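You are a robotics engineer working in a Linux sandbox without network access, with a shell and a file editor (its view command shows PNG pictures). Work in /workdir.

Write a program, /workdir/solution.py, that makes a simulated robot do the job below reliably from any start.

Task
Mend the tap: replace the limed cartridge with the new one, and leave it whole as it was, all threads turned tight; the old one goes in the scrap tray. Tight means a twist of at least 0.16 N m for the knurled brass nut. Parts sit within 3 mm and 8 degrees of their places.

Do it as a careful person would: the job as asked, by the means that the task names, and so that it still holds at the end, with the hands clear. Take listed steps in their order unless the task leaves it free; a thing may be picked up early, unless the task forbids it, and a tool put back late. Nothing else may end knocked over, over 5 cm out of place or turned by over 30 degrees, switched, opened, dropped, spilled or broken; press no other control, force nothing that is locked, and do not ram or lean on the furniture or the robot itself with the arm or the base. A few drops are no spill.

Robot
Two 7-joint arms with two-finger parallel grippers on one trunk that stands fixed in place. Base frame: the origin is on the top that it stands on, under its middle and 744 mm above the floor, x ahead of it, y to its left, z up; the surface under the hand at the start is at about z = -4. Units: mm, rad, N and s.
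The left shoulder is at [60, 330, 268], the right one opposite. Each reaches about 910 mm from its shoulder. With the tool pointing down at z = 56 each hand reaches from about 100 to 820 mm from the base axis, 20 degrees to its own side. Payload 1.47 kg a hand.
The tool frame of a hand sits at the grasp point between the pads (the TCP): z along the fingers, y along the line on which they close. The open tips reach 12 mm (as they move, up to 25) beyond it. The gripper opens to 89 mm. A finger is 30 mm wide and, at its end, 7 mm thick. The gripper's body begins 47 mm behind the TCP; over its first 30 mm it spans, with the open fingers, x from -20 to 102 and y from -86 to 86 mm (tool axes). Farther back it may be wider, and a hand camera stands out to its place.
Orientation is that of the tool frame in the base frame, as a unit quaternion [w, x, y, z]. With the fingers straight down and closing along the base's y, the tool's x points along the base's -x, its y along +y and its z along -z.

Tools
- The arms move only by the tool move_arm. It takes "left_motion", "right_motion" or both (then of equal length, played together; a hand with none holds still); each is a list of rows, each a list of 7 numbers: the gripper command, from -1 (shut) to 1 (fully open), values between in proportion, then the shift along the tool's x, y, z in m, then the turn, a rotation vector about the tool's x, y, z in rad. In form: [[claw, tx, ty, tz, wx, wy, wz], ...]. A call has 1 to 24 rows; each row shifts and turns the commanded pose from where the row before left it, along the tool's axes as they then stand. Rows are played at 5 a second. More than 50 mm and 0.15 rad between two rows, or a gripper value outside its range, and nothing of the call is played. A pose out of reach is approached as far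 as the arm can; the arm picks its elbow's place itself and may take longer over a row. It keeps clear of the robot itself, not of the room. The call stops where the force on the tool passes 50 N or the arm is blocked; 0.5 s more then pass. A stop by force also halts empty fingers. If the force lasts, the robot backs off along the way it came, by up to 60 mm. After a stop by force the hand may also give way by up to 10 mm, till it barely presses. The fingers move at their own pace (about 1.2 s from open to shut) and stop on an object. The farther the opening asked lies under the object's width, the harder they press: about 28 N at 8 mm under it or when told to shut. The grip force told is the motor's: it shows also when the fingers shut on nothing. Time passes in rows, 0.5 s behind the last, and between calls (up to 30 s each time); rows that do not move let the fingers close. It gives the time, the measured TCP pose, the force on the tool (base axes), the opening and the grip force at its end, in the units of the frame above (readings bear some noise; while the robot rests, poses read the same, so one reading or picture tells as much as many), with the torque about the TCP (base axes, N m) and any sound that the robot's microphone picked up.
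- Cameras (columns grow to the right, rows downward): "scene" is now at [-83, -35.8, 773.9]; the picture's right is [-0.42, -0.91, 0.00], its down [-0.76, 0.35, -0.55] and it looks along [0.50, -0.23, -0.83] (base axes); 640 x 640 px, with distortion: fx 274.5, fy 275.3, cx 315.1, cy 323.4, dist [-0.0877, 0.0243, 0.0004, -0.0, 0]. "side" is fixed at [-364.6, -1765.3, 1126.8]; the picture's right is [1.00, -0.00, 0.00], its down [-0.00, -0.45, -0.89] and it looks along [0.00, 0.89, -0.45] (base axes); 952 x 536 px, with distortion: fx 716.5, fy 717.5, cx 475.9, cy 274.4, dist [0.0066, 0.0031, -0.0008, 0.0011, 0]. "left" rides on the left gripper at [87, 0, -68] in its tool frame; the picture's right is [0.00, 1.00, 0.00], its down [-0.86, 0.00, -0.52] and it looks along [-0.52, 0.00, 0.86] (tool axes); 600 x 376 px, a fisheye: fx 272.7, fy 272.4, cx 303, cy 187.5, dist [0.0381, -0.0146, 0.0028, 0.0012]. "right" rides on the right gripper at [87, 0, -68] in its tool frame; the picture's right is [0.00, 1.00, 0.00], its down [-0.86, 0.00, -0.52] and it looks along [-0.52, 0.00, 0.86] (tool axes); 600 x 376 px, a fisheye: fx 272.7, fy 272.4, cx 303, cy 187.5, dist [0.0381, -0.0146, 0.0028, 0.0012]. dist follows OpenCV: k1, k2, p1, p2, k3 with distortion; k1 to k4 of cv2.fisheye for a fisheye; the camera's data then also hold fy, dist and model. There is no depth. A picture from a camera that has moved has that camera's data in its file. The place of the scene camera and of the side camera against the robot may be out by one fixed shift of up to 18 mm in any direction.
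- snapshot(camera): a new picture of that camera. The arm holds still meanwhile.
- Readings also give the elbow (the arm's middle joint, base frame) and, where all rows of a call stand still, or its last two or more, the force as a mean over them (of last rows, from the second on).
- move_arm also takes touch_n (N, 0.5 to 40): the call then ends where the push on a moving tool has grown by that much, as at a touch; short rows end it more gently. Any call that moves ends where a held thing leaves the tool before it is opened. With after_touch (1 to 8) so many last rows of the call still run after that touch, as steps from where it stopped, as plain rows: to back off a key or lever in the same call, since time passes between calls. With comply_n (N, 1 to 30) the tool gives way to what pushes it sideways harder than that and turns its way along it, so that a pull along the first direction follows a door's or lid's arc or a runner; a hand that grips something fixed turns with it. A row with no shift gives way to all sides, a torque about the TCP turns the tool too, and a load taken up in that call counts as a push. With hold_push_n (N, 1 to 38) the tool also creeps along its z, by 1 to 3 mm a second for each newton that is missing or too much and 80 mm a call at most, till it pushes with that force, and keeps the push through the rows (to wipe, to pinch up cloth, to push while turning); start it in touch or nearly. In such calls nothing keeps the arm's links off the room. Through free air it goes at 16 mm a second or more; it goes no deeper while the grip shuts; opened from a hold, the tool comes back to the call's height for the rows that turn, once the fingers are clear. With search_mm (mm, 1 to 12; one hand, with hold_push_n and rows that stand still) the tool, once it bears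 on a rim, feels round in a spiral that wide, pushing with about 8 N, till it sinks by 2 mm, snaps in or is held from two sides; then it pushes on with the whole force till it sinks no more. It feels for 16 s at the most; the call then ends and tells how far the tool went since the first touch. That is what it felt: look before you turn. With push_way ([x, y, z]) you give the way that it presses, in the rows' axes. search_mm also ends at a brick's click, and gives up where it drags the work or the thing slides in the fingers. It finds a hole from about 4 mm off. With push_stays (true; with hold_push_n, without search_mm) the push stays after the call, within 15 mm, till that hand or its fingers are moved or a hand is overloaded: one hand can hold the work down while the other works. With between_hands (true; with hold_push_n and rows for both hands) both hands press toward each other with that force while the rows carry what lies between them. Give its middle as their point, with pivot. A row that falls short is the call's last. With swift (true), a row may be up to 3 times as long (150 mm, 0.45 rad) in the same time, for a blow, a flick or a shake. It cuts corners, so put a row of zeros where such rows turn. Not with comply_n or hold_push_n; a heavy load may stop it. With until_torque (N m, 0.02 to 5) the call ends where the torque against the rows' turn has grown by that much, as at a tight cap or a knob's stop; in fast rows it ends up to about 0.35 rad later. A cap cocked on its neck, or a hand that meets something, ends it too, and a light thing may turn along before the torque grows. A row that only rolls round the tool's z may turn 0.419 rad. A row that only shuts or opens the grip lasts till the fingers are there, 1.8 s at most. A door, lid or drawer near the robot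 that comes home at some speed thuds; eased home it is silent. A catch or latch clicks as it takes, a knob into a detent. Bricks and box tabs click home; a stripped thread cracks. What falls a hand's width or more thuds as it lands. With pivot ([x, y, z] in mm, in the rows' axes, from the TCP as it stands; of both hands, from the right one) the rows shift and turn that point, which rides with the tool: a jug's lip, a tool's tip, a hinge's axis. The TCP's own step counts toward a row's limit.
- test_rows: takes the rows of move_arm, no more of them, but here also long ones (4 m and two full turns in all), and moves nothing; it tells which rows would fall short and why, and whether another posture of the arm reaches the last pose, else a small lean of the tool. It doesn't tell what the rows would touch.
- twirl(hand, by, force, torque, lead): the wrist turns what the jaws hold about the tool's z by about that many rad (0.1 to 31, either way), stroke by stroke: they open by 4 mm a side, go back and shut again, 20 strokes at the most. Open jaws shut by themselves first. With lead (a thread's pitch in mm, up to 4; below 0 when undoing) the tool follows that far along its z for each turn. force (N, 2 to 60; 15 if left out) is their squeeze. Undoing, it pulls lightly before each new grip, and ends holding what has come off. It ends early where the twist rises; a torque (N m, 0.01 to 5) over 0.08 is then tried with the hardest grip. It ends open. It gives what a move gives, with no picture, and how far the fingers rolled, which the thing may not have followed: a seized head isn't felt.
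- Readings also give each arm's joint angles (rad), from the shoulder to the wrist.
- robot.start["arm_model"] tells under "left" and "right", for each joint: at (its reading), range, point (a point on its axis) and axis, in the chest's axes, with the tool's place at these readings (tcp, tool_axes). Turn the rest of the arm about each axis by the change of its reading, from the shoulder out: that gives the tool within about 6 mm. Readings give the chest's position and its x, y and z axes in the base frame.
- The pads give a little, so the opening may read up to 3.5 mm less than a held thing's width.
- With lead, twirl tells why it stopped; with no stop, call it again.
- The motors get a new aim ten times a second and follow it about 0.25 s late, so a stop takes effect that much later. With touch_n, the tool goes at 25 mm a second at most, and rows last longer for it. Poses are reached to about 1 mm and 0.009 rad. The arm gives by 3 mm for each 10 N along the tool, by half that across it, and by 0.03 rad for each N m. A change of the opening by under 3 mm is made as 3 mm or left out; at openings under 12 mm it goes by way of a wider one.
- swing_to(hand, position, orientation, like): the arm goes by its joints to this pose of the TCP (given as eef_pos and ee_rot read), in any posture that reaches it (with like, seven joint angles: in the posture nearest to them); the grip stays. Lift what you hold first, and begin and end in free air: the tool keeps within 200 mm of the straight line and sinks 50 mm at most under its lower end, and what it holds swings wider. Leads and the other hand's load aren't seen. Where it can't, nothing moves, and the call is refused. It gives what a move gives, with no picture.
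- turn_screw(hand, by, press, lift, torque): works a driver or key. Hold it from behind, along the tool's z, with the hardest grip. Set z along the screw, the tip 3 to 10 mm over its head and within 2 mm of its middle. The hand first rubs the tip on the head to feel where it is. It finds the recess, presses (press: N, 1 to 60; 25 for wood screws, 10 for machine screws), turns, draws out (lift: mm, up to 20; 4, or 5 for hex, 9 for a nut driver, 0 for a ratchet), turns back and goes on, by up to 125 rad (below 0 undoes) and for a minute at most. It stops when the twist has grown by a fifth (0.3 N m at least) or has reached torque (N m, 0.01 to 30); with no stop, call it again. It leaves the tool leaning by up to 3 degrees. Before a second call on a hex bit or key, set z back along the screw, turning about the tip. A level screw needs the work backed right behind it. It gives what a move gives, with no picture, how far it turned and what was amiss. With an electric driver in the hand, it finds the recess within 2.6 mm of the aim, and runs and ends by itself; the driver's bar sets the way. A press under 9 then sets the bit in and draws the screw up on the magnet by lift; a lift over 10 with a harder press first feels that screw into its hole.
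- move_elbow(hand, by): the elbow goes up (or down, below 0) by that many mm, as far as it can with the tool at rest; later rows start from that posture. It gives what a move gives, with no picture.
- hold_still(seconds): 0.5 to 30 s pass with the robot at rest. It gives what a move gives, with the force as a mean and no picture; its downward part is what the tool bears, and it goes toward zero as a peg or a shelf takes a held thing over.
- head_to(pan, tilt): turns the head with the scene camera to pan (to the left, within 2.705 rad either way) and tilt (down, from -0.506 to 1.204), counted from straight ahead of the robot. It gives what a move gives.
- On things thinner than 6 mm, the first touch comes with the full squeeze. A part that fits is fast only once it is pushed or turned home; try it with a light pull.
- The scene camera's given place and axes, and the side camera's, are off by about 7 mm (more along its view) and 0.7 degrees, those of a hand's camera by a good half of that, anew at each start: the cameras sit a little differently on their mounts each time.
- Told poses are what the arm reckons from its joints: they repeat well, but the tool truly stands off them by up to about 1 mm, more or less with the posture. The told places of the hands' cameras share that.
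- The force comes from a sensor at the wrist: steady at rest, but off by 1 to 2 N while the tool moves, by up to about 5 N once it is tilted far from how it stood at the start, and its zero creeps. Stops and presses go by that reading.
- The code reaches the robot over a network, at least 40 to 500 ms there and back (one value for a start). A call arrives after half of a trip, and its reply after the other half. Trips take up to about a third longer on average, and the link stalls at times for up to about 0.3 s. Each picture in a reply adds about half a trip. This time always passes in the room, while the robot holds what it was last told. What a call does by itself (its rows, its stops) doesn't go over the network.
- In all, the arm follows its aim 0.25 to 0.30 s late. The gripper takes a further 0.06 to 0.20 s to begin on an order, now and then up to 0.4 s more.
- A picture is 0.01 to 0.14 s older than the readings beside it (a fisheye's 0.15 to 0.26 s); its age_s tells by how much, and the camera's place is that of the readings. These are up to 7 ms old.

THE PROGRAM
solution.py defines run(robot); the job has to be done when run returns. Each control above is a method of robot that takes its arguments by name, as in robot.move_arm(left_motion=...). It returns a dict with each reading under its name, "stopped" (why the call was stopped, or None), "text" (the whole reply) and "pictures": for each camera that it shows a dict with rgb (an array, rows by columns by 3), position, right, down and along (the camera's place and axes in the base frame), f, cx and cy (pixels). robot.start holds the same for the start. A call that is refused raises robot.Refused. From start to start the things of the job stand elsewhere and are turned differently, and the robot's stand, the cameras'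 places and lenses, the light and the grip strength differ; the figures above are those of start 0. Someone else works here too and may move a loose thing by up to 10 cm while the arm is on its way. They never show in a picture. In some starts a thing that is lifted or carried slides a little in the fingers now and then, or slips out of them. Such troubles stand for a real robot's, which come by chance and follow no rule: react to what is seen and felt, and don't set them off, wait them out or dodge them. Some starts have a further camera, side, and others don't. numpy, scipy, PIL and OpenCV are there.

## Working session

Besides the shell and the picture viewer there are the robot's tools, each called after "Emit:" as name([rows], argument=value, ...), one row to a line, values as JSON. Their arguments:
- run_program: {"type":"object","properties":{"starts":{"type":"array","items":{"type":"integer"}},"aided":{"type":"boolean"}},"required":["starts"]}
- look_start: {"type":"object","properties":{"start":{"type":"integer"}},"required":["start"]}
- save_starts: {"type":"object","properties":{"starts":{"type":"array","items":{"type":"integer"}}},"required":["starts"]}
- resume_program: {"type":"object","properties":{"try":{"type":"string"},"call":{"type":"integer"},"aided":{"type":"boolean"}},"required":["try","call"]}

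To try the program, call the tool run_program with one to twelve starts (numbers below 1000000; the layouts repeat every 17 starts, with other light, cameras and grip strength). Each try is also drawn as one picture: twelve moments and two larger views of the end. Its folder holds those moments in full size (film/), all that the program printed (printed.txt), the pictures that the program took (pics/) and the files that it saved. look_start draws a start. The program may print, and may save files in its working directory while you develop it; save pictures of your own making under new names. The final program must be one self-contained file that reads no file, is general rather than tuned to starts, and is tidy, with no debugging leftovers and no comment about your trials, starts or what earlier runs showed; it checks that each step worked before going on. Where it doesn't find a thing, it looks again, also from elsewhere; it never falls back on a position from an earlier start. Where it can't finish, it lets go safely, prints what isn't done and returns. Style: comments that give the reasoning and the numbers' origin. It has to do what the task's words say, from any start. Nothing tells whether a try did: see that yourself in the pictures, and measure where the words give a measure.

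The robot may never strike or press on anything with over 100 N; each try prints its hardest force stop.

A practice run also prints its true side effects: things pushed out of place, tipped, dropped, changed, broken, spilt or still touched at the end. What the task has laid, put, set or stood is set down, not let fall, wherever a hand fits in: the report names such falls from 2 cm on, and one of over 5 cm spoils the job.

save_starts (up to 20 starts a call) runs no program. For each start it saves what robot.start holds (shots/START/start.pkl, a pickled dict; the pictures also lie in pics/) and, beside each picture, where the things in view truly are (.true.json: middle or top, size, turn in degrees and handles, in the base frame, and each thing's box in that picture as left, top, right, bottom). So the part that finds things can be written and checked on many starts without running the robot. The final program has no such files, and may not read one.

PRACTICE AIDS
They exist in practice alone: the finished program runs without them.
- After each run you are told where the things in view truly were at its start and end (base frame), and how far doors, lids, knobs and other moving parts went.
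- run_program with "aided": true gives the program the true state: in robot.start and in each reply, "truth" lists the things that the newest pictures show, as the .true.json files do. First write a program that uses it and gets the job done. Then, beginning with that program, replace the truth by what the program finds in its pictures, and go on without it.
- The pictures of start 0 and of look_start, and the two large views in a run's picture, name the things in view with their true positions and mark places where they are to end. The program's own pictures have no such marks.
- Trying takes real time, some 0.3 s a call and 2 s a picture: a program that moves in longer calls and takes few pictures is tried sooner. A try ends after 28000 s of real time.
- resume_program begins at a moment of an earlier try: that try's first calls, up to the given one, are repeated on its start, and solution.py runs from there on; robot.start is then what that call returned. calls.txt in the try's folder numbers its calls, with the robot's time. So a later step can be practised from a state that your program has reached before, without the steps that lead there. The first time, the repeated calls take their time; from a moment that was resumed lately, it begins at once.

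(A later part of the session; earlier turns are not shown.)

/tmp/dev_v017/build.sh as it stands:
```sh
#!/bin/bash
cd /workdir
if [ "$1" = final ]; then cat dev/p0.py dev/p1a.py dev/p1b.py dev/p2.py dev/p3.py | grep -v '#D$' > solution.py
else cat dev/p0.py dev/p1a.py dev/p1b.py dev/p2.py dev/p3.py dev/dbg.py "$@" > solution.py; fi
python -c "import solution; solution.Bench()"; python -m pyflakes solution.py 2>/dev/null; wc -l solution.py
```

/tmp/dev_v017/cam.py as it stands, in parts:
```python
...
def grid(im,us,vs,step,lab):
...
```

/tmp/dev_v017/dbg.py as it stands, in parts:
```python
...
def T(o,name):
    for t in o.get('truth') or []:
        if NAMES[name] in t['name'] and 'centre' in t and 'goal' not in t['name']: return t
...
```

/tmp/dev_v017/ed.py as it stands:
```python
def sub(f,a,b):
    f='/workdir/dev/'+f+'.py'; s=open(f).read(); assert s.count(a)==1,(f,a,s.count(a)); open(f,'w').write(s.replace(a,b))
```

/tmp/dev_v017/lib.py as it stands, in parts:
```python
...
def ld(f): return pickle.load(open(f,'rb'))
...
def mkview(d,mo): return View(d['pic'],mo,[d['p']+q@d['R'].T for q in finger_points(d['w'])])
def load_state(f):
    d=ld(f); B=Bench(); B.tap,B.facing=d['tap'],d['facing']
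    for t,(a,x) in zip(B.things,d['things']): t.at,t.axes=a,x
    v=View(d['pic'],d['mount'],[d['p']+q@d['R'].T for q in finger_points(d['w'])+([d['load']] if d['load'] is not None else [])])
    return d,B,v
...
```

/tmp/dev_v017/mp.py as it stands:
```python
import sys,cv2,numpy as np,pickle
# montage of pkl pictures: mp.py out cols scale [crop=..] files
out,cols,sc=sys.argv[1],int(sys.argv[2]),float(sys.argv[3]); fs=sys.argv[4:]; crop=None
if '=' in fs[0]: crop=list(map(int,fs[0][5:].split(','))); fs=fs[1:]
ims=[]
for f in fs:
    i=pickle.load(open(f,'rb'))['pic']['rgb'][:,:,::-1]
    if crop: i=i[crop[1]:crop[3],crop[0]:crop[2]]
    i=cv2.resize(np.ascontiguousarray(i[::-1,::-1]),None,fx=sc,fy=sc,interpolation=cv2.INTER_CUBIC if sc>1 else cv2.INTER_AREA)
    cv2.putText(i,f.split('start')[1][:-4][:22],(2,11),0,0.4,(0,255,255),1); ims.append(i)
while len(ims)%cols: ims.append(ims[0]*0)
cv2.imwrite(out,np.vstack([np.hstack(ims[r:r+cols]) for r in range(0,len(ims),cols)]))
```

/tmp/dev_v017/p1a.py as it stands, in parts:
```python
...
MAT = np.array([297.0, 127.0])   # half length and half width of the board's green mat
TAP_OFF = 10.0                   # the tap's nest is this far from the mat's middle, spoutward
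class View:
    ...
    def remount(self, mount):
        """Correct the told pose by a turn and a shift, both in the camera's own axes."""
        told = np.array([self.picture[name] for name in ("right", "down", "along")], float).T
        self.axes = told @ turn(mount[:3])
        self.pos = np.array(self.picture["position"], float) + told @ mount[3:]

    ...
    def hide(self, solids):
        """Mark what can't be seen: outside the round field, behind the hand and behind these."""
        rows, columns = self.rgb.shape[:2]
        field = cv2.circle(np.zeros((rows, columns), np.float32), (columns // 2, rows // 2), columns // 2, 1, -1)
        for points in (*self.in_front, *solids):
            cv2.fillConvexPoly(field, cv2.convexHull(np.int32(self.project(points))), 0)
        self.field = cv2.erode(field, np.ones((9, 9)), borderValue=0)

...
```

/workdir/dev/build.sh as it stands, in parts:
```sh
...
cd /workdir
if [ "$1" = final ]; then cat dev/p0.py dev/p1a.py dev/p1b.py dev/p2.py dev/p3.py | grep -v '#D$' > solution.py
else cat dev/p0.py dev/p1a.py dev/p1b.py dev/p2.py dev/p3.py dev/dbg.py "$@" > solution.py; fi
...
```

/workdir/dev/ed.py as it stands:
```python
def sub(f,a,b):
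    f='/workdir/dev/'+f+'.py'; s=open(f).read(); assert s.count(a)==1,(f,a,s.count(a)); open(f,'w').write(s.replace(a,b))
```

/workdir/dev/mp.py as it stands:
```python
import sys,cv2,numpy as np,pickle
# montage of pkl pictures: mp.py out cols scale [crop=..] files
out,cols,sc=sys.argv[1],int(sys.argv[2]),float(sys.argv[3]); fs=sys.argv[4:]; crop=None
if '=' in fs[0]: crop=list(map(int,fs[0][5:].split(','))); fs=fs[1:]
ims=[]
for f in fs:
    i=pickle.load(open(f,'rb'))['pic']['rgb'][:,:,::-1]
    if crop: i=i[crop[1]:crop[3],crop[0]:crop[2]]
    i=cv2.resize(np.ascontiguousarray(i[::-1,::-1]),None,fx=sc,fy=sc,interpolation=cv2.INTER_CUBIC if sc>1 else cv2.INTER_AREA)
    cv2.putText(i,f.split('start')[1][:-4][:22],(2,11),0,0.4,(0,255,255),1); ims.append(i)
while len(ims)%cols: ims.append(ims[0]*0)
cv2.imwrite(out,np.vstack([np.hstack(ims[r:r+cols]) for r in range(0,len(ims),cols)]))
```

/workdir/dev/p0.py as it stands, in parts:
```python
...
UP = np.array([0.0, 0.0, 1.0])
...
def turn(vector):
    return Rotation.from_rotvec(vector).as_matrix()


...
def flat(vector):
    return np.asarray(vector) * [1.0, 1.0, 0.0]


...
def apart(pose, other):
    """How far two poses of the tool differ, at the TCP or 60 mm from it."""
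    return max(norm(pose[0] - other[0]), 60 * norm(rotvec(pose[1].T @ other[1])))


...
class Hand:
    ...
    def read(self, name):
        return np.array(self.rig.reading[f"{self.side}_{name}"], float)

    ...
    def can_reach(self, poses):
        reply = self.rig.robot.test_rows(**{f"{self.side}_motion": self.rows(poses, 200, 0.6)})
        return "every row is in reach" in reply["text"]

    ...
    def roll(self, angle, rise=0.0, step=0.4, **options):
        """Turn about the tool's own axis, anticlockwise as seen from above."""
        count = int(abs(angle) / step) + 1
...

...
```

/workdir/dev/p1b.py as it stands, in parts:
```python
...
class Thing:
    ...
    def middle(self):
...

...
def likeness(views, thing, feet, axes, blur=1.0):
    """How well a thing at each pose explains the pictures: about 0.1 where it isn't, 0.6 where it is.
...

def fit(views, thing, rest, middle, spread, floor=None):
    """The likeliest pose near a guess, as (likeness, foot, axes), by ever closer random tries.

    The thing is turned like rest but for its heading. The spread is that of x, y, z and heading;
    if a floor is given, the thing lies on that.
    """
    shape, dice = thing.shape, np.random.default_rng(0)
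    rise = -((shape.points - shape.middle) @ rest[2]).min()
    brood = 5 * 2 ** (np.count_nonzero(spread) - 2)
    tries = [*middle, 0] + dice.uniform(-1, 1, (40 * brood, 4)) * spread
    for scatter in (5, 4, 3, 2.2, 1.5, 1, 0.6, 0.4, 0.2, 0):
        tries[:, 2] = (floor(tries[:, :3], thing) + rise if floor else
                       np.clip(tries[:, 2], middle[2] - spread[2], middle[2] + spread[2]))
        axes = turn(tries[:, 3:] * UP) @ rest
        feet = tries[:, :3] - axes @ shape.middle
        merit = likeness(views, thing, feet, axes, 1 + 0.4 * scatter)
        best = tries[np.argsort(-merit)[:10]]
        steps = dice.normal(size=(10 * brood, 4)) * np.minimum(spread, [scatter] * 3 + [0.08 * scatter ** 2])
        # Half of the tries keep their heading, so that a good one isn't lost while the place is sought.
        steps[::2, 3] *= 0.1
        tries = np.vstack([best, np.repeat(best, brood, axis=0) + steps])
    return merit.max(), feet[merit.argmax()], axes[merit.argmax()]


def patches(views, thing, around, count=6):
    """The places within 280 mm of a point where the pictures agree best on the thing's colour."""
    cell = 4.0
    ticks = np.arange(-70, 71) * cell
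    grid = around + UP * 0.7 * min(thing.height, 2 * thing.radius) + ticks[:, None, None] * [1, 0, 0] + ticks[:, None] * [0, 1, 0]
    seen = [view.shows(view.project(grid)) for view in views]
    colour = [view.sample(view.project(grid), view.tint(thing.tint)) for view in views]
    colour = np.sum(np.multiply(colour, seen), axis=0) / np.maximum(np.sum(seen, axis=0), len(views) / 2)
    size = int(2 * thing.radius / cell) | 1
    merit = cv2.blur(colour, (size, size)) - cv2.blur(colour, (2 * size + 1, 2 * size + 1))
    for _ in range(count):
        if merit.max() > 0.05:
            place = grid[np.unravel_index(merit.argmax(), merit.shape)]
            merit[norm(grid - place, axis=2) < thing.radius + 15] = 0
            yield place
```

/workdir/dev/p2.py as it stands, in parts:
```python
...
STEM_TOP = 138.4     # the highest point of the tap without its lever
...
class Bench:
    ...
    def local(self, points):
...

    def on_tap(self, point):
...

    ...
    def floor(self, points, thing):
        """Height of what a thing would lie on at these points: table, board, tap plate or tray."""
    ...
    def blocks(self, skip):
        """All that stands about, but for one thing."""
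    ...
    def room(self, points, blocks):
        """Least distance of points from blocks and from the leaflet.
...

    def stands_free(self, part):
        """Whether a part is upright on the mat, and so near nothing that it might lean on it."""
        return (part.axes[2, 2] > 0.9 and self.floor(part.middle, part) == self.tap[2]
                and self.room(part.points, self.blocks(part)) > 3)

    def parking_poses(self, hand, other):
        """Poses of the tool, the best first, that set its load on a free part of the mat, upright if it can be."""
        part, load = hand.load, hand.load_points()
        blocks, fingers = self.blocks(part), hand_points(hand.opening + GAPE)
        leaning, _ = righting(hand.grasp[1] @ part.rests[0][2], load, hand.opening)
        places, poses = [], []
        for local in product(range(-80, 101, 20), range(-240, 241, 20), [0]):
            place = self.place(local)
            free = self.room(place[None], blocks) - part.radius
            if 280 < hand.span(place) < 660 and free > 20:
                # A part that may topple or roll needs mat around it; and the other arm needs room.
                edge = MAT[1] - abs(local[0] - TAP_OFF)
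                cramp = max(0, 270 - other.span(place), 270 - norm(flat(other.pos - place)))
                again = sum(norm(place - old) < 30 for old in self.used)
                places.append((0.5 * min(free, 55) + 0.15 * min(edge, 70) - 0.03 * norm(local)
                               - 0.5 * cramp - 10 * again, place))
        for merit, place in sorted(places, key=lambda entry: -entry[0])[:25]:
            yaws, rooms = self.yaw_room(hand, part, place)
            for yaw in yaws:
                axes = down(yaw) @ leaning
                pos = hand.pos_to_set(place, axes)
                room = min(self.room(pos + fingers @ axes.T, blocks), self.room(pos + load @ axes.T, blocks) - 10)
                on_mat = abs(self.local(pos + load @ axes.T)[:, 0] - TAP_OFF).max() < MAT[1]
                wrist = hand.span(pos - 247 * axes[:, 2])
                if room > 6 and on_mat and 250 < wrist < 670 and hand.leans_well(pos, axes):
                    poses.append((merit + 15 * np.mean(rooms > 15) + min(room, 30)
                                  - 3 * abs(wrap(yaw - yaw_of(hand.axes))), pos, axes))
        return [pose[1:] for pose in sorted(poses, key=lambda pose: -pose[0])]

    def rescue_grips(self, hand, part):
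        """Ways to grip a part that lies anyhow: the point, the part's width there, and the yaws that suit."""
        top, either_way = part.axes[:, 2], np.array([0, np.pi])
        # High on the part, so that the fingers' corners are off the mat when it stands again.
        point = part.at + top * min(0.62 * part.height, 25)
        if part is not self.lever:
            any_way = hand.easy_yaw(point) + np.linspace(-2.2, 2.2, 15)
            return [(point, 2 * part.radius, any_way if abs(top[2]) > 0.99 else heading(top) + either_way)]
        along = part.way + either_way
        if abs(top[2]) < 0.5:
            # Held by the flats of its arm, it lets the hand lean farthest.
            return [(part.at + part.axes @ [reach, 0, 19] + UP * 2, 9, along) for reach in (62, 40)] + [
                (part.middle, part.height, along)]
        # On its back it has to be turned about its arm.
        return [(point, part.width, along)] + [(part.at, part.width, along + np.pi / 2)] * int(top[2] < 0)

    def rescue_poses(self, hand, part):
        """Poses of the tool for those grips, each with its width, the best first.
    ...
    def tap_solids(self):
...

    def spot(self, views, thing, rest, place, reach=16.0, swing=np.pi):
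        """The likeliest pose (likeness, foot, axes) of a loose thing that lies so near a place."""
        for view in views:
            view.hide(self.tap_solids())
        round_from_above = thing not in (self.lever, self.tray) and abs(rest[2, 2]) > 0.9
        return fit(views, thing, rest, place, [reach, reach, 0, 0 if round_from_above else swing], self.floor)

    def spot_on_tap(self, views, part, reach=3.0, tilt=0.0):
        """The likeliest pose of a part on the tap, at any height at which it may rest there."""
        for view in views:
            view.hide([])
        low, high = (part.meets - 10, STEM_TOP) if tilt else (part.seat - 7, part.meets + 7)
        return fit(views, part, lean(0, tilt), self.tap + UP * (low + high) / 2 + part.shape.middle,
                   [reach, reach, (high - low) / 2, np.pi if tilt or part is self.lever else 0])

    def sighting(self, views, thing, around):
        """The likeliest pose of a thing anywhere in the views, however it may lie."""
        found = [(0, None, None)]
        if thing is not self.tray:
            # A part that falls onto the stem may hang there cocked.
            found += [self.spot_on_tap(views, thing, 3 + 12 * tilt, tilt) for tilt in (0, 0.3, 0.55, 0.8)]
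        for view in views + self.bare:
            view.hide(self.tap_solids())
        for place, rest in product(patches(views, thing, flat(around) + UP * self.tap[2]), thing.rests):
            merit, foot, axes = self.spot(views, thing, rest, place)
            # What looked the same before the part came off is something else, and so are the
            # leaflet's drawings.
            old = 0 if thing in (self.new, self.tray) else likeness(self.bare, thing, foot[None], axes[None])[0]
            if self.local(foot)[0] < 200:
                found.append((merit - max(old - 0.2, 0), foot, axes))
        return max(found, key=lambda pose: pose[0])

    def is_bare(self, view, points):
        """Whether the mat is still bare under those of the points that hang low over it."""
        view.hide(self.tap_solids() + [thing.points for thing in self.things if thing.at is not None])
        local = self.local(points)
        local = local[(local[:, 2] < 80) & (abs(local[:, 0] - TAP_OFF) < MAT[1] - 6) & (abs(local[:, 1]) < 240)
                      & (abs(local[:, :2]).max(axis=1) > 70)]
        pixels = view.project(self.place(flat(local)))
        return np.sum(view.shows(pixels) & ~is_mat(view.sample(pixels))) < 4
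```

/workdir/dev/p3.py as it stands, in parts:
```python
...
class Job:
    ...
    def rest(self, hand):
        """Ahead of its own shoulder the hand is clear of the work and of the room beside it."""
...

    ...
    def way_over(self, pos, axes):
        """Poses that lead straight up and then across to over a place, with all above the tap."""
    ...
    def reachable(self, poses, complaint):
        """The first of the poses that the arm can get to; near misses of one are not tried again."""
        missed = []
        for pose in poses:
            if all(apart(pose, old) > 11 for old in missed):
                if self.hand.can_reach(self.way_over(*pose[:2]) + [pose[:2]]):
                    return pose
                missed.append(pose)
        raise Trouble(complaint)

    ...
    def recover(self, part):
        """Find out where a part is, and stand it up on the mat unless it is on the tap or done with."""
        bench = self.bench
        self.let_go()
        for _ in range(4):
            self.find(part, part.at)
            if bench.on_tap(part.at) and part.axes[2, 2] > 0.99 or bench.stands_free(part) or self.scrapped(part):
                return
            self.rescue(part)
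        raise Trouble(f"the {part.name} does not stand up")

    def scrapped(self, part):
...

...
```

```bash
cd /workdir && cat > dev/lg.sh <<'E'
#!/bin/bash
# lg.sh run_start pattern N : compact log from the first match on
grep -v '^$' /workdir/runs/$1/printed.txt | sed -n "/$2/,\$p" | grep -v -E '^(stroke|screw|tighten|twist|  ease)' | sed -E 's/ M \[[^]]*\]//; s/ \| body.*in \[[^]]*\]//; s/\.0([],])/\1/g; s/, /,/g; s/ \[\]$//' | cut -c1-${4:-170} | head -$3
E
chmod +x dev/lg.sh; dev/lg.sh 020_start3 INJECT 30; echo; dev/lg.sh 020_start7 INJECT 10; echo; dev/lg.sh 020_start11 INJECT 10; echo; dev/lg.sh 020_start2 INJECT 24
```

```text
INJECT lever 1 109
Trying again: the lever slipped in the fingers.
RETRY t 55.3 l [374.1,226.1,187.8] yaw 125 F [-0.3,0,-0.3] w 0.0  | lever [394,329,16] y-44.0 t90 in [-72.5,-75.3,171.9]
SIGHT lever pic 10 merit 0.26 [70.2,-17.8,-3.3] tilt 0 err [-318.1,-317.8,-6.8] truetilt 90 dyaw -147.2
SIGHT lever pic 14 merit 0.39 [424,317.3,24.5] tilt 90 err [1.5,2.6,5.3] truetilt 90 dyaw -95.8
SIGHT lever pic 18 merit 0.32 [389.4,147.2,32.5] tilt 90 err [-33.6,-168.6,13.3] truetilt 90 dyaw -93.5
Trying again: the lever is nowhere to be seen.
RETRY t 123.6 l [263.7,78.1,211.6] yaw -122 F [-0.3,-0.2,-0.6] w 88.8  | lever [394,329,16] y-44.0 t90 in [282.1,-22.8,195.1]
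SIGHT lever pic 22 merit 0.26 [414.2,233,41.2] tilt 180 err [37.2,-120.1,12.7] truetilt 90 dyaw 79.1
SIGHT lever pic 26 merit 0.40 [423.1,318.2,24.5] tilt 90 err [-0.6,0.8,5.3] truetilt 90 dyaw -90.3
SIGHT lever pic 30 merit 0.34 [436.5,157,20.2] tilt 13 err [18,-192,9.6] truetilt 90 dyaw -6.7
Trying again: the lever is nowhere to be seen.
RETRY t 197.7 l [264,78.3,210.8] yaw 20 F [-0.1,-0.3,-0.7] w 88.8  | lever [394,329,16] y-44.0 t90 in [-207.4,191.9,194.6]
SIGHT lever pic 34 merit 0.26 [93.9,-19.7,12.5] tilt 90 err [-318.4,-322.6,-6.7] truetilt 90 dyaw -124.2
SIGHT lever pic 38 merit 0.41 [423.5,318,24.5] tilt 90 err [-0.1,0.9,5.3] truetilt 90 dyaw -90.9
SIGHT lever pic 42 merit 0.32 [396.4,124.5,32.5] tilt 90 err [-22.7,-184.9,13.3] truetilt 90 dyaw -107.2
Trying again: the lever is nowhere to be seen.
RETRY t 270.9 l [264,77.6,211.3] yaw -122 F [-0.4,-0.2,-0.2] w 88.8  | lever [394,329,16] y-44.0 t90 in [282.5,-22.8,194.7]
SIGHT lever pic 46 merit 0.25 [414.2,223.9,16.7] tilt 0 err [40.8,-126.3,13.2] truetilt 90 dyaw 88.1
SIGHT lever pic 50 merit 0.39 [423.5,318.2,24.5] tilt 90 err [-0.3,0.5,5.3] truetilt 90 dyaw -89.9
SIGHT lever pic 54 merit 0.33 [397.3,125,32.5] tilt 90 err [-21.8,-184.4,13.3] truetilt 90 dyaw -107.0
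Trying again: the lever is nowhere to be seen.
RETRY t 344.4 l [263.1,77.8,210.6] yaw 20 F [-0.7,-0.2,-0.6] w 88.8  | lever [394,329,16] y-44.0 t90 in [-208.7,191.6,194.6]
SIGHT lever pic 58 merit 0.26 [95.1,-20.4,12.5] tilt 90 err [-317,-323.2,-6.7] truetilt 90 dyaw -124.5
SIGHT lever pic 62 merit 0.39 [423.5,317.9,24.5] tilt 90 err [-0.2,0.4,5.3] truetilt 90 dyaw -90.2
SIGHT lever pic 66 merit 0.31 [395.7,125.1,32.5] tilt 90 err [-23.4,-184.2,13.3] truetilt 90 dyaw -107.2
Trying again: the lever is nowhere to be seen.
RETRY t 421.2 l [263.7,78.1,210.6] yaw -122 F [-0.6,-0.4,-0.5] w 88.8  | lever [394,329,16] y-44.0 t90 in [282.4,-21.9,193.8]
SIGHT lever pic 70 merit 0.26 [414.9,223,16.7] tilt 0 err [42.5,-126.1,13.2] truetilt 90 dyaw 91.1
SIGHT lever pic 74 merit 0.41 [423.4,318.4,24.5] tilt 90 err [-0.4,0.8,5.3] truetilt 90 dyaw -90.0

INJECT lever 63 123
Trying again: the lever slipped in the fingers.
RETRY t 54.8 l [475.9,-25.8,185.5] yaw 92 F [-0.3,0.2,0] w 0.0  | lever [493,-33,22] y15.0 t21 in [8.9,-17.1,163.4]
SIGHT lever pic 10 merit 0.46 [485.8,-3.3,18.7] tilt 13 err [0.4,-0.9,2.1] truetilt 21 dyaw -1.1
Trying again: the hand can't get at the lever.
RETRY t 74.4 l [476.2,-25.4,210.2] yaw -112 F [-0.3,-0.1,0.4] w 88.8  | lever [493,-33,22] y15.0 t21 in [-0.9,18.4,188.2]
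SIGHT lever pic 14 merit 0.45 [485.4,-4,18.7] tilt 13 err [0.5,-1.5,2.1] truetilt 21 dyaw -0.2
Trying again: the hand can't get at the lever.
RETRY t 101.0 l [486.3,-2.5,201.9] yaw 33 F [-0.3,0,0.1] w 88.8  | lever [493,-33,22] y15.0 t21 in [10.5,-29,180]
SIGHT lever pic 18 merit 0.46 [485.4,-3.6,18.7] tilt 13 err [0.3,-1.2,2.1] truetilt 21 dyaw -0.6

INJECT lever 19 -111
Trying again: the lever slipped in the fingers.
RETRY t 55.7 r [311.3,-55.6,186] yaw -172 F [-0.1,-0.2,-0.4] w 0.0  | lever [273,-126,20] y-84.0 t179 in [-48.3,64.3,165.9]
SIGHT lever pic 10 merit 0.59 [242.7,-130.4,32] tilt 180 err [-1,-0.8,-0.5] truetilt 179 dyaw -179.0
SIGHT lever pic 14 merit 0.59 [243.8,-130.5,32] tilt 180 err [0,-0.4,-0.5] truetilt 179 dyaw -178.1
take t 122.1 r [244.8,-136.2,47.1] yaw 98 F [-0.2,0.1,0.1] w 31.9  | lever [273,-126,20] y-84.0 t180 in [4.8,-29.2,27.5]
off t 125.5 r [244.8,-135,198.4] yaw 97 F [0.8,0,-0.5] w 31.9  | lever [273,-125,171] y-84.0 t180 in [5.1,-29.2,27.7]
down t 141.8 r [224.7,107.3,35.6] yaw 168 F [0.3,0.2,0.8] w 31.9  | lever [257,130,25] y-19.0 t99 in [5.5,-29.1,28.2]
Trying again: the right arm does not reach [186. 116. 179.].
RETRY t 150.1 r [186.3,116.2,143.7] yaw 168 F [0.4,0.5,0.1] w 88.8  | lever [255,131,20] y79.0 t90 in [-69.5,-29.3,120.6]

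INJECT nut 11 0
Trying again: the nut slipped in the fingers.
RETRY t 185.4 r [255.5,-99.7,187.3] yaw -12 F [0.1,0,0] w 0.0  | nut [279,-125,125] y109.0 t33 in [-28.2,-19.5,62.4]
SIGHT nut pic 12 merit 0.62 [279,-135,109.8] tilt 32 err [-0.2,-0.6,0.1] truetilt 33
take t 212.8 r [278.2,-123.3,142.3] yaw -89 F [-0.1,0,0.2] w 45.6  | nut [278,-125,125] y109.0 t33 in [-1.6,-0.2,17.3]
off t 214.8 r [278.9,-123.9,203.7] yaw -89 F [0.2,0,-0.5] w 45.6  | nut [279,-126,187] y109.0 t33 in [-2.1,0,16.7]
  EVENT t 222.2 r [166.3,41.4,124.8] yaw -49 F [-0.1,-0.3,-0.2] w 30.5  ['heard: thud','stopped in row 4 (right hand): the held thing left the tool; the commanded pose is
Trying again: the nut slipped in the fingers.
RETRY t 222.2 r [166.3,41.4,124.8] yaw -49 F [-0.1,-0.3,-0.2] w 30.5  | nut [161,46,24] y146.0 t0 in [-46.9,-0.9,89.5] ['heard: thud','stopped in row 4 (right hand): the 
SIGHT nut pic 17 merit 0.76 [161,46.7,6.4] tilt 0 err [-0,0.7,0.4] truetilt 0
still nut pic 18 merit 0.81 [161.5,46,6.4] tilt 0 err [0.5,-0,0.4] truetilt 0
still nut pic 19 merit 0.63 [162.2,45.7,6.4] tilt 0 err [1.2,-0.3,0.4] truetilt 0
take t 258.6 r [162.6,45.9,35.2] yaw -173 F [-0.2,-0.2,0] w 46.1  | nut [161,46,24] y146.0 t0 in [-1.6,-0.3,11.2]
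take t 266.4 r [161.9,46.1,34.6] yaw -83 F [0.1,-0.4,-0.1] w 46.1  | nut [162,46,24] y146.0 t0 in [-0.1,0.2,10.6]
down t 278.4 r [160.9,47.2,34.4] yaw -71 F [-0.2,0.4,0.8] w 46.1  | nut [161,47,24] y157.0 t0 in [-0.2,0.1,10.4]
take t 289.7 r [280.6,-132.3,126.2] yaw -104 F [0,0.1,-0.1] w 28.8  | ring [280,-133,105] y-78.0 t0 in [-0.7,-0.5,21.2]
off t 291.7 r [281.2,-132.4,185] yaw -104 F [0.1,0,-0.1] w 28.8  | ring [281,-133,164] y-78.0 t0 in [-0.6,-0.1,21]
INJECT ring 17 39
Trying again: the ring slipped in the fingers.
RETRY t 295.2 r [290.3,-129.7,184.5] yaw -104 F [-0.2,0,-0.1] w 0.0  | ring [412,-39,7] y32.0 t38 in [118,96.6,176.9]
SIGHT ring pic 24 merit 0.44 [413.2,-38,-5.6] tilt 0 err [1.2,1,-7.1] truetilt 38
SIGHT ring pic 28 merit 0.54 [412.6,-38.7,-5.6] tilt 0 err [0.6,0.3,-7.1] truetilt 38
Trying again: the hand can't get at the ring.
RETRY t 325.0 r [374.9,-45.8,202] yaw -29 F [-0.1,0,0] w 88.8  | ring [412,-39,7] y32.0 t38 in [-29.4,23.2,195.1]
```

```bash
cd /workdir && python dev/mp.py /tmp/a.png 4 0.55 runs/020_start3/01{1,2,3,4}.pkl runs/020_start7/0{07,08,09,10}.pkl runs/020_start2/02{5,6,7,8}.pkl runs/020_start11/01{1,2,3,4}.pkl; tail -22 runs/020_start11/calls.txt | tr '\n' ';'; grep -n -E ' (14[0-9]|150)\.' runs/020_start11/calls.txt | tr '\n' ';'
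```

```text
79 158.5 s move_arm;80 159.3 s move_arm;81 160.1 s move_arm;82 160.9 s move_arm;83 163.0 s hold_still;84 163.9 s move_arm;85 164.7 s move_arm;86 165.5 s move_arm;87 166.3 s move_arm;88 168.4 s hold_still;89 169.3 s move_arm;90 170.1 s move_arm;91 170.9 s move_arm;92 171.8 s move_arm;93 173.8 s hold_still;94 174.7 s move_arm;95 175.5 s move_arm;96 176.3 s move_arm;97 177.2 s move_arm;98 178.0 s move_arm;99 178.8 s move_arm;100 179.6 s move_arm;65:65 141.8 s move_arm;66:66 143.0 s move_arm;67:67 144.9 s move_arm;68:68 146.3 s move_arm;69:69 147.6 s move_arm;70:70 148.4 s move_arm;71:71 149.2 s move_arm;72:72 150.1 s move_arm;
```

View /tmp/a.png

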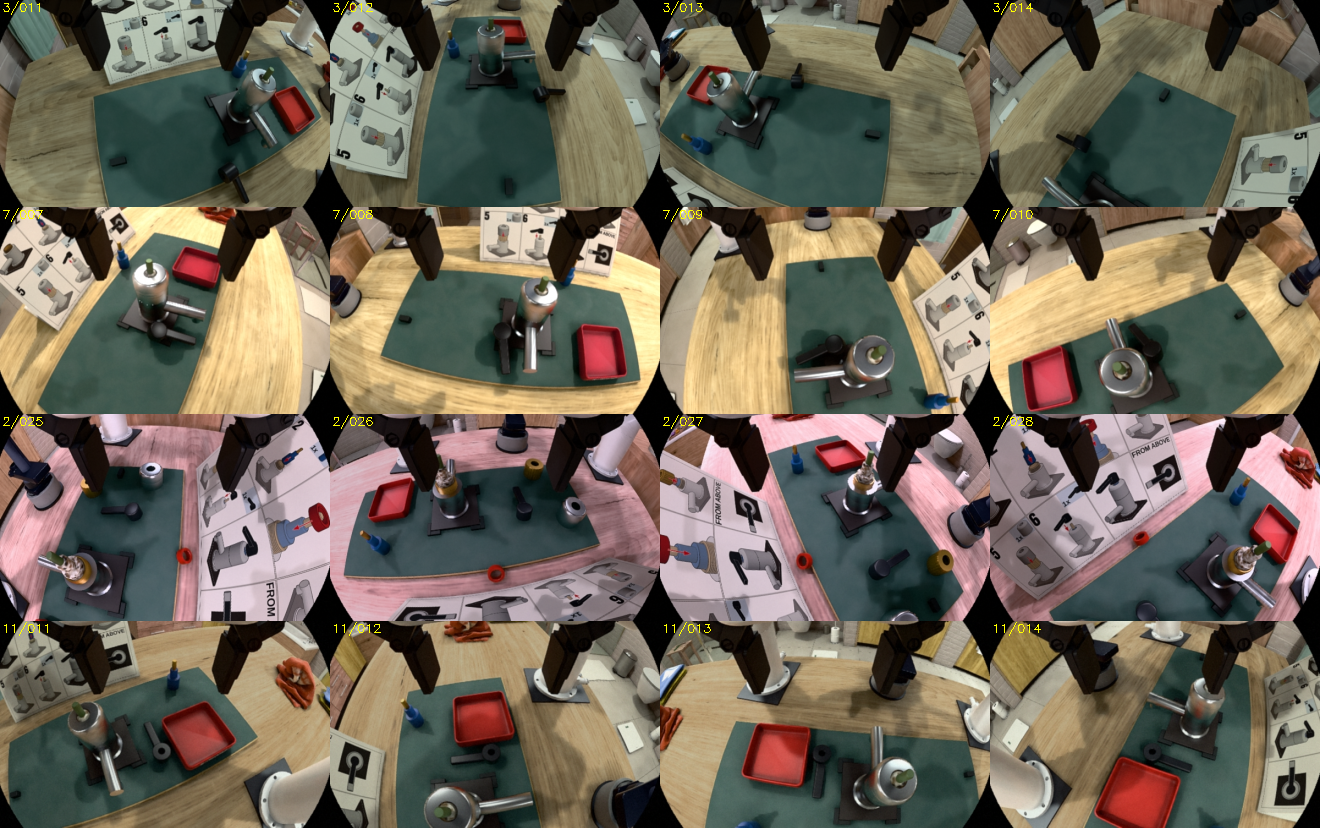

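```bash
cd /workdir && python - <<'E'
exec(open('dev/ed.py').read())
s=open('dev/p1b.py').read()
a=s.index('def fit('); b=s.index('def patches')
s=s[:a]+'''def fit(views, thing, rest, middle, reach, swing, floor=None, play=0.0, tilt=0.0):
    """The likeliest pose near a guess, as (likeness, foot, axes), by ever closer random tries.

    Its middle may be off by reach and its heading by swing. It lies on a floor, turned like
    rest; or its height may be off by play, and it may lean by tilt.
    """
    shape, dice = thing.shape, np.random.default_rng(0)
    rise = -((shape.points - shape.middle) @ rest[2]).min()
    spread = np.array([reach, reach, play, tilt, tilt, swing])
    brood = 5 * 2 ** (np.count_nonzero(spread) - 2)
    tries = [*middle, 0, 0, 0] + dice.uniform(-1, 1, (40 * brood, 6)) * spread
    for scatter in (5, 4, 3, 2.2, 1.5, 1, 0.6, 0.4, 0.2, 0):
        tries[:, 2] = (floor(tries[:, :3], thing) + rise if floor else
                       np.clip(tries[:, 2], middle[2] - play, middle[2] + play))
        axes = turn(flat(tries[:, 3:])) @ turn(tries[:, 3:] * UP) @ rest
        feet = tries[:, :3] - axes @ shape.middle
        merit = likeness(views, thing, feet, axes, 1 + 0.4 * scatter)
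        best = tries[np.argsort(-merit)[:10]]
        steps = dice.normal(size=(10 * brood, 6)) * np.minimum(
            spread, np.array([1, 1, 1, 0.04, 0.04, 0.08 * scatter]) * scatter)
        # Half of the tries keep their heading, so that a good one isn't lost while the place is sought.
        steps[::2, 5] *= 0.1
        tries = np.vstack([best, np.repeat(best, brood, axis=0) + steps])
    return merit.max(), feet[merit.argmax()], axes[merit.argmax()]


'''+s[b:]
open('dev/p1b.py','w').write(s)
s=open('dev/p2.py').read()
a=s.index('    def spot(self'); b=s.index('    def is_bare')
s=s[:a]+'''    def spot(self, views, thing, rest, place, reach=16.0, swing=np.pi):
        """The likeliest pose (likeness, foot, axes) of a loose thing that lies so near a place."""
        for view in views:
            view.hide(self.tap_solids())
        round_from_above = thing not in (self.lever, self.tray) and abs(rest[2, 2]) > 0.9
        return fit(views, thing, rest, place, reach, 0 if round_from_above else swing, self.floor)

    def spot_on_tap(self, views, part, reach=3.0, tilt=0.0):
        """The likeliest pose of a part on the tap: anywhere on its way down it or, with a tilt, cocked on the stem."""
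        for view in views:
            view.hide([])
        low, high = (part.meets - 10, STEM_TOP) if tilt else (part.seat - 7, part.meets + 7)
        return fit(views, part, np.eye(3), self.tap + UP * (low + high) / 2 + part.shape.middle, reach,
                   np.pi if part is self.lever else 0, play=(high - low) / 2, tilt=tilt)

    def sighting(self, views, thing, around):
        """The likeliest pose of a thing anywhere in the views, however it may lie."""
        def weigh(merit, foot, axes):
            # What looked the same before the part came off is something else, and so are the
            # leaflet's drawings.
            old = 0 if thing in (self.new, self.tray) else likeness(self.bare, thing, foot[None], axes[None])[0]
            return merit - max(old - 0.2, 0) - (self.local(foot)[0] > 200), foot, axes

        for view in views + self.bare:
            view.hide(self.tap_solids())
        lying = max((weigh(*self.spot(views, thing, rest, place)) for place, rest
                     in product(patches(views, thing, flat(around) + UP * self.tap[2]), thing.rests)),
                    key=lambda pose: pose[0])
        if thing is self.tray:
            return lying
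        _, foot, axes = lying
        propped = weigh(*fit(views, thing, axes, foot + axes @ thing.shape.middle, 5, 0.2, play=14, tilt=0.6))
        cocked = self.spot_on_tap(views, thing, reach=10, tilt=0.6)
        self.dbg = [round(p[0], 2) for p in (lying, propped, self.spot_on_tap(views, thing), cocked)] #D
        # With more freedom any pose fits a little better, so those two have to be clearly better.
        return max([lying, self.spot_on_tap(views, thing)] + [(merit - 0.07, *pose) for merit, *pose in (propped, cocked)],
                   key=lambda pose: pose[0])

'''+s[b:]
open('dev/p2.py','w').write(s)
sub('p1b','''    for _ in range(count):
        if merit.max() > 0.05:
            place = grid[np.unravel_index(merit.argmax(), merit.shape)]
            merit[norm(grid - place, axis=2) < thing.radius + 15] = 0
            yield place
''','''    for _ in range(count):
        place = grid[np.unravel_index(merit.argmax(), merit.shape)]
        merit[norm(grid - place, axis=2) < thing.radius + 15] = 0
        yield place
        if merit.max() < 0.05:
            break
''')
E
cat > /tmp/t.py <<'E'
exec(open('/workdir/dev/lib.py').read())
import sys
class R: pass
def hand(side,d):
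    r=R(); r.reading={f'{side}_eef_pos':d['p'],f'{side}_ee_rot':np.roll(Rotation.from_matrix(d['R']).as_quat(),1),f'{side}_grip_width':d['w']}; return Hand(r,side)
out=[]
for run,last,nm in (('020_start3',14,'lever'),('020_start3',10,'lever'),('020_start3',18,'lever'),('020_start7',10,'lever'),('020_start2',24,'ring'),('020_start2',28,'ring'),('020_start2',17,'nut'),('020_start11',14,'lever'),('017_start3',18,'lever'),('017_start7',16,'nut'),('017_start7',21,'nut'),('017_start7',26,'cover'),('017_start7',26,'lever'),('017_start7',43,'new'),('017_start7',6,'new'),('017_start2',12,'nut'),('016_start0',26,'limed'),('016_start0',26,'nut'),('016_start0',26,'cover')):
    S=[load_state(f'runs/{run}/{n:03d}.pkl') for n in range(last-3,last+1)]
    d,B,_=load_state(f'runs/{run}/{max(last,7):03d}.pkl'); V=[s[2] for s in S]; [v.remount(d['mount']) for v in V]; part=getattr(B,nm); B.bare=[mkview(ld(f'runs/{run}/{n:03d}.pkl'),d['mount']) for n in range(2,7)]
    t0=time.time(); m,part.at,part.axes=B.sighting(V,part,S[0][0]['p']); q=[T(s[0],part.name) for s in S if T(s[0],part.name)]
    print(run,last,nm,B.dbg,B.local(part.at),'tilt',round(np.degrees(np.arccos(part.axes[2,2]))),'true',q and (q[-1]['tilt'],(part.at+part.axes@[29.5*(nm=='lever'),0,part.height/2]-q[-1]['centre']).round(1).tolist()),round(time.time()-t0,1))
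    B.bare=[]; out.append((run,nm,d,part.at,part.axes,last))
pickle.dump(out,open('/tmp/fallen.pkl','wb'))
E
python /tmp/t.py | sed 's/np.float64//g'
```

```text
020_start3 14 lever [(0.39), (0.5), (0.23), (0.3)] [-106.35   97.57   14.39] tilt 88 true (90, [-0.7, 0.0, -0.8]) 17.4
020_start3 10 lever [(0.25), (0.22), (0.23), (0.26)] [31.95 43.35 11.47] tilt 13 true (90, [39.0, -175.4, 9.6]) 18.5
020_start3 18 lever [(0.32), (0.3), (0.23), (0.26)] [ 37.98 -34.72  23.78] tilt 90 true (90, [-22.5, -185.1, 13.3]) 19.4
020_start7 10 lever [(0.46), (0.54), (0.23), (0.23)] [-23.96  46.99  16.49] tilt 25 true (21, [0.9, -0.4, 0.6]) 18.8
020_start2 24 ring [(0.44), (0.57), (0.28), (0.26)] [144.62  64.92  -5.39] tilt 40 true (38, [0.3, 0.0, -1.8]) 3.2
020_start2 28 ring [(0.54), (0.63), (0.28), (0.27)] [144.26  65.43  -5.43] tilt 39 true (38, [-0.2, 0.3, -1.7]) 3.1
020_start2 17 nut [(0.76), (0.77), (0.32), (0.31)] [-80.42 200.06   0.  ] tilt 0 true (0, [0.0, 0.8, 0.4]) 2.3
020_start11 14 lever [(0.59), (0.61), (0.24), (0.24)] [-56.8  -89.31  24.5 ] tilt 180 true (179, [0.0, -0.3, -0.5]) 19.2
017_start3 18 lever [(0.56), (0.62), (0.26), (0.22)] [ 29.34 -96.84  15.78] tilt 90 true (90, [0.5, -0.6, 0.9]) 18.6
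017_start7 16 nut [(0.54), (0.56), (0.29), (0.22)] [-0.05 86.33 35.5 ] tilt 180 true (180, [0.3, -0.8, -0.4]) 3.9
017_start7 21 nut [(0.52), (0.53), (0.31), (0.27)] [-98.76 184.44  22.5 ] tilt 90 true (90, [-0.3, 0.2, -0.4]) 3.7
017_start7 26 cover [(0.53), (0.62), (0.24), (0.25)] [ 73.45 251.     4.2 ] tilt 24 true (0, [-5.0, 6.3, 2.5]) 3.8
017_start7 26 lever [(0.65), (0.66), (0.26), (0.28)] [ 62.36 139.48   3.47] tilt 13 true (13, [-0.4, -0.1, 0.0]) 16.2
017_start7 43 new [(0.78), (0.79), (0.19), (0.19)] [-29.1   68.42  15.  ] tilt 90 true (90, [-0.4, -0.8, 0.1]) 14.0
017_start7 6 new [(0.65), (0.68), (0.18), (0.21)] [ 136.15 -101.63    0.  ] tilt 0 true (0, [0.4, -1.5, 0.3]) 12.7
017_start2 12 nut [(0.22), (0.24), (0.34), (0.6)] [ -1.94  -1.75 105.75] tilt 34 true (33, [-0.6, 1.0, 2.0]) 3.4
016_start0 26 limed [(0.72), (0.73), (0.25), (0.26)] [ 39.98 -61.97  15.  ] tilt 90 true (90, [0.9, -0.7, 0.3]) 17.7
016_start0 26 nut [(0.59), (0.6), (0.24), (0.2)] [-80.33 120.15   0.  ] tilt 0 true (0, [-0.5, -1.1, 0.3]) 4.1
016_start0 26 cover [(0.28), (0.31), (0.22), (0.21)] [-217.5  152.4   13.5] tilt 90 true (0, [-250.6, -176.3, -8.2]) 4.0
```

```bash
cd /workdir && python - <<'E'
exec(open('dev/ed.py').read())
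sub('p1b','brood = 5 * 2 ** (np.count_nonzero(spread) - 2)','brood = max(10 * (np.count_nonzero(spread) - 2), 5)')
s=open('dev/p2.py').read()
a=s.index('        _, foot, axes = lying'); b=s.index('    def is_bare')
s=s[:a]+'''        _, foot, axes = lying
        askew = []
        if not self.lies_free(thing, foot + thing.shape.points @ axes.T, 8):
            askew.append(weigh(*fit(views, thing, axes, foot + axes @ thing.shape.middle, 5, 0.2, play=14, tilt=0.6)))
        askew.append(self.spot_on_tap(views, thing, reach=10, tilt=0.6))
        # With more freedom any pose fits a little better, so one that is askew has to be clearly better.
        return max([lying, self.spot_on_tap(views, thing)] + [(merit - 0.07, *pose) for merit, *pose in askew],
                   key=lambda pose: pose[0])

'''+s[b:]
a=s.index('    def stands_free'); b=s.index('    def parking_poses')
s=s[:a]+'''    def lies_free(self, thing, points, gap):
        """Whether a thing at these points is on the mat, and so near nothing that it might lean on it."""
        return (self.room(points, self.blocks(thing)) > gap
                and np.all(abs(self.local(points)[:, :2] - [TAP_OFF, 0]) < MAT + 3))

'''+s[b:]
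open('dev/p2.py','w').write(s)
sub('p3','''            if bench.on_tap(part.at) and part.axes[2, 2] > 0.99 or bench.stands_free(part) or self.scrapped(part):
                return''','''            upright = part.axes[2, 2]   # a cosine; a loose lever's is 0.97
            if (self.scrapped(part) or upright > 0.99 and bench.on_tap(part.at)
                    or upright > 0.9 and bench.lies_free(part, part.points, 3)):
                return''')
sub('p3','''        """The first of the poses that the arm can get to; near misses of one are not tried again."""
        missed = []
        for pose in poses:
            if all(apart(pose, old) > 11 for old in missed):
                if self.hand.can_reach(self.way_over(*pose[:2]) + [pose[:2]]):''','''        """The first of the poses that the arm can get to and away from; near misses are not tried again."""
        missed = []
        for pose in poses:
            pos, axes = pose[:2]
            back = pos - axes[:, 2] * 70
            if all(apart(pose, old) > 11 for old in missed):
                if self.hand.can_reach(self.way_over(pos, axes) + [(pos, axes), (back, axes), (back + UP * 110, axes)]):''')
sub('p2','''        # On its back it has to be turned about its arm.
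        return [(point, part.width, along)] + [(part.at, part.width, along + np.pi / 2)] * int(top[2] < 0)''','''        grips = [(point, part.width, np.r_[along, along - 0.4, along + 0.4])] + [(end, 15, along) for end in arm]
        # On its back it has to be turned about its arm.
        return grips + ([(part.at, part.width, along + np.pi / 2)] if top[2] < 0 else [])''')
sub('p2','''        along = part.way + either_way
''','''        along, arm = part.way + either_way, [part.at + part.axes @ [reach, 0, 19] for reach in (62, 40)]
''')
sub('p2','''            return [(part.at + part.axes @ [reach, 0, 19] + UP * 2, 9, along) for reach in (62, 40)] + [
                (part.middle, part.height, along)]''','''            return [(end + UP * 2, 9, along) for end in arm] + [(part.middle, part.height, along)]''')
E
cat > /tmp/t3.py <<'E'
exec(open('/workdir/dev/lib.py').read())
class R: pass
def hand(side,d):
    r=R(); r.reading={f'{side}_eef_pos':d['p'],f'{side}_ee_rot':np.roll(Rotation.from_matrix(d['R']).as_quat(),1),f'{side}_grip_width':d['w']}; return Hand(r,side)
for run,nm,d,at,ax,last in [ld('/tmp/fallen.pkl')[i] for i in (0,3,5,7,8,9,10,13,14,15,16)]:
    d,B,_=load_state(f'runs/{run}/{max(last,7):03d}.pkl'); part=getattr(B,nm); part.at,part.axes=at,ax
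    h=hand(d['side'],d); P=B.rescue_poses(h,part)
    print(run,nm,len(P),[(B.local(p).round().tolist(),a[:,2].round(1).tolist(),w) for p,a,w in P[:1]])
E
python /tmp/t3.py; dev/build.sh
```

```text
020_start3 lever 162 [([-94.0, 88.0, 25.0], [-0.5, 0.5, -0.7], 25)]
020_start7 lever 0 []
020_start2 ring 0 []
020_start11 lever 32 [([-57.0, -95.0, 40.0], [-0.1, 0.4, -0.9], 32)]
017_start3 lever 7 [([33.0, -85.0, 36.0], [0.0, 0.0, -1.0], 25)]
017_start7 nut 47 [([-1.0, 91.0, 29.0], [0.4, 0.1, -0.9], 47.0)]
017_start7 nut 60 [([-73.0, 174.0, 34.0], [-0.1, -0.4, -0.9], 47.0)]
017_start7 new 24 [([-27.0, 99.0, 35.0], [0.4, -0.0, -0.9], 30)]
017_start7 new 50 [([130.0, -102.0, 39.0], [-0.0, 0.4, -0.9], 30)]
017_start2 nut 54 [([4.0, 9.0, 137.0], [0.0, 0.0, -1.0], 47.0)]
016_start0 limed 9 [([43.0, -87.0, 31.0], [-0.1, 0.4, -0.9], 30)]
1441 solution.py
```

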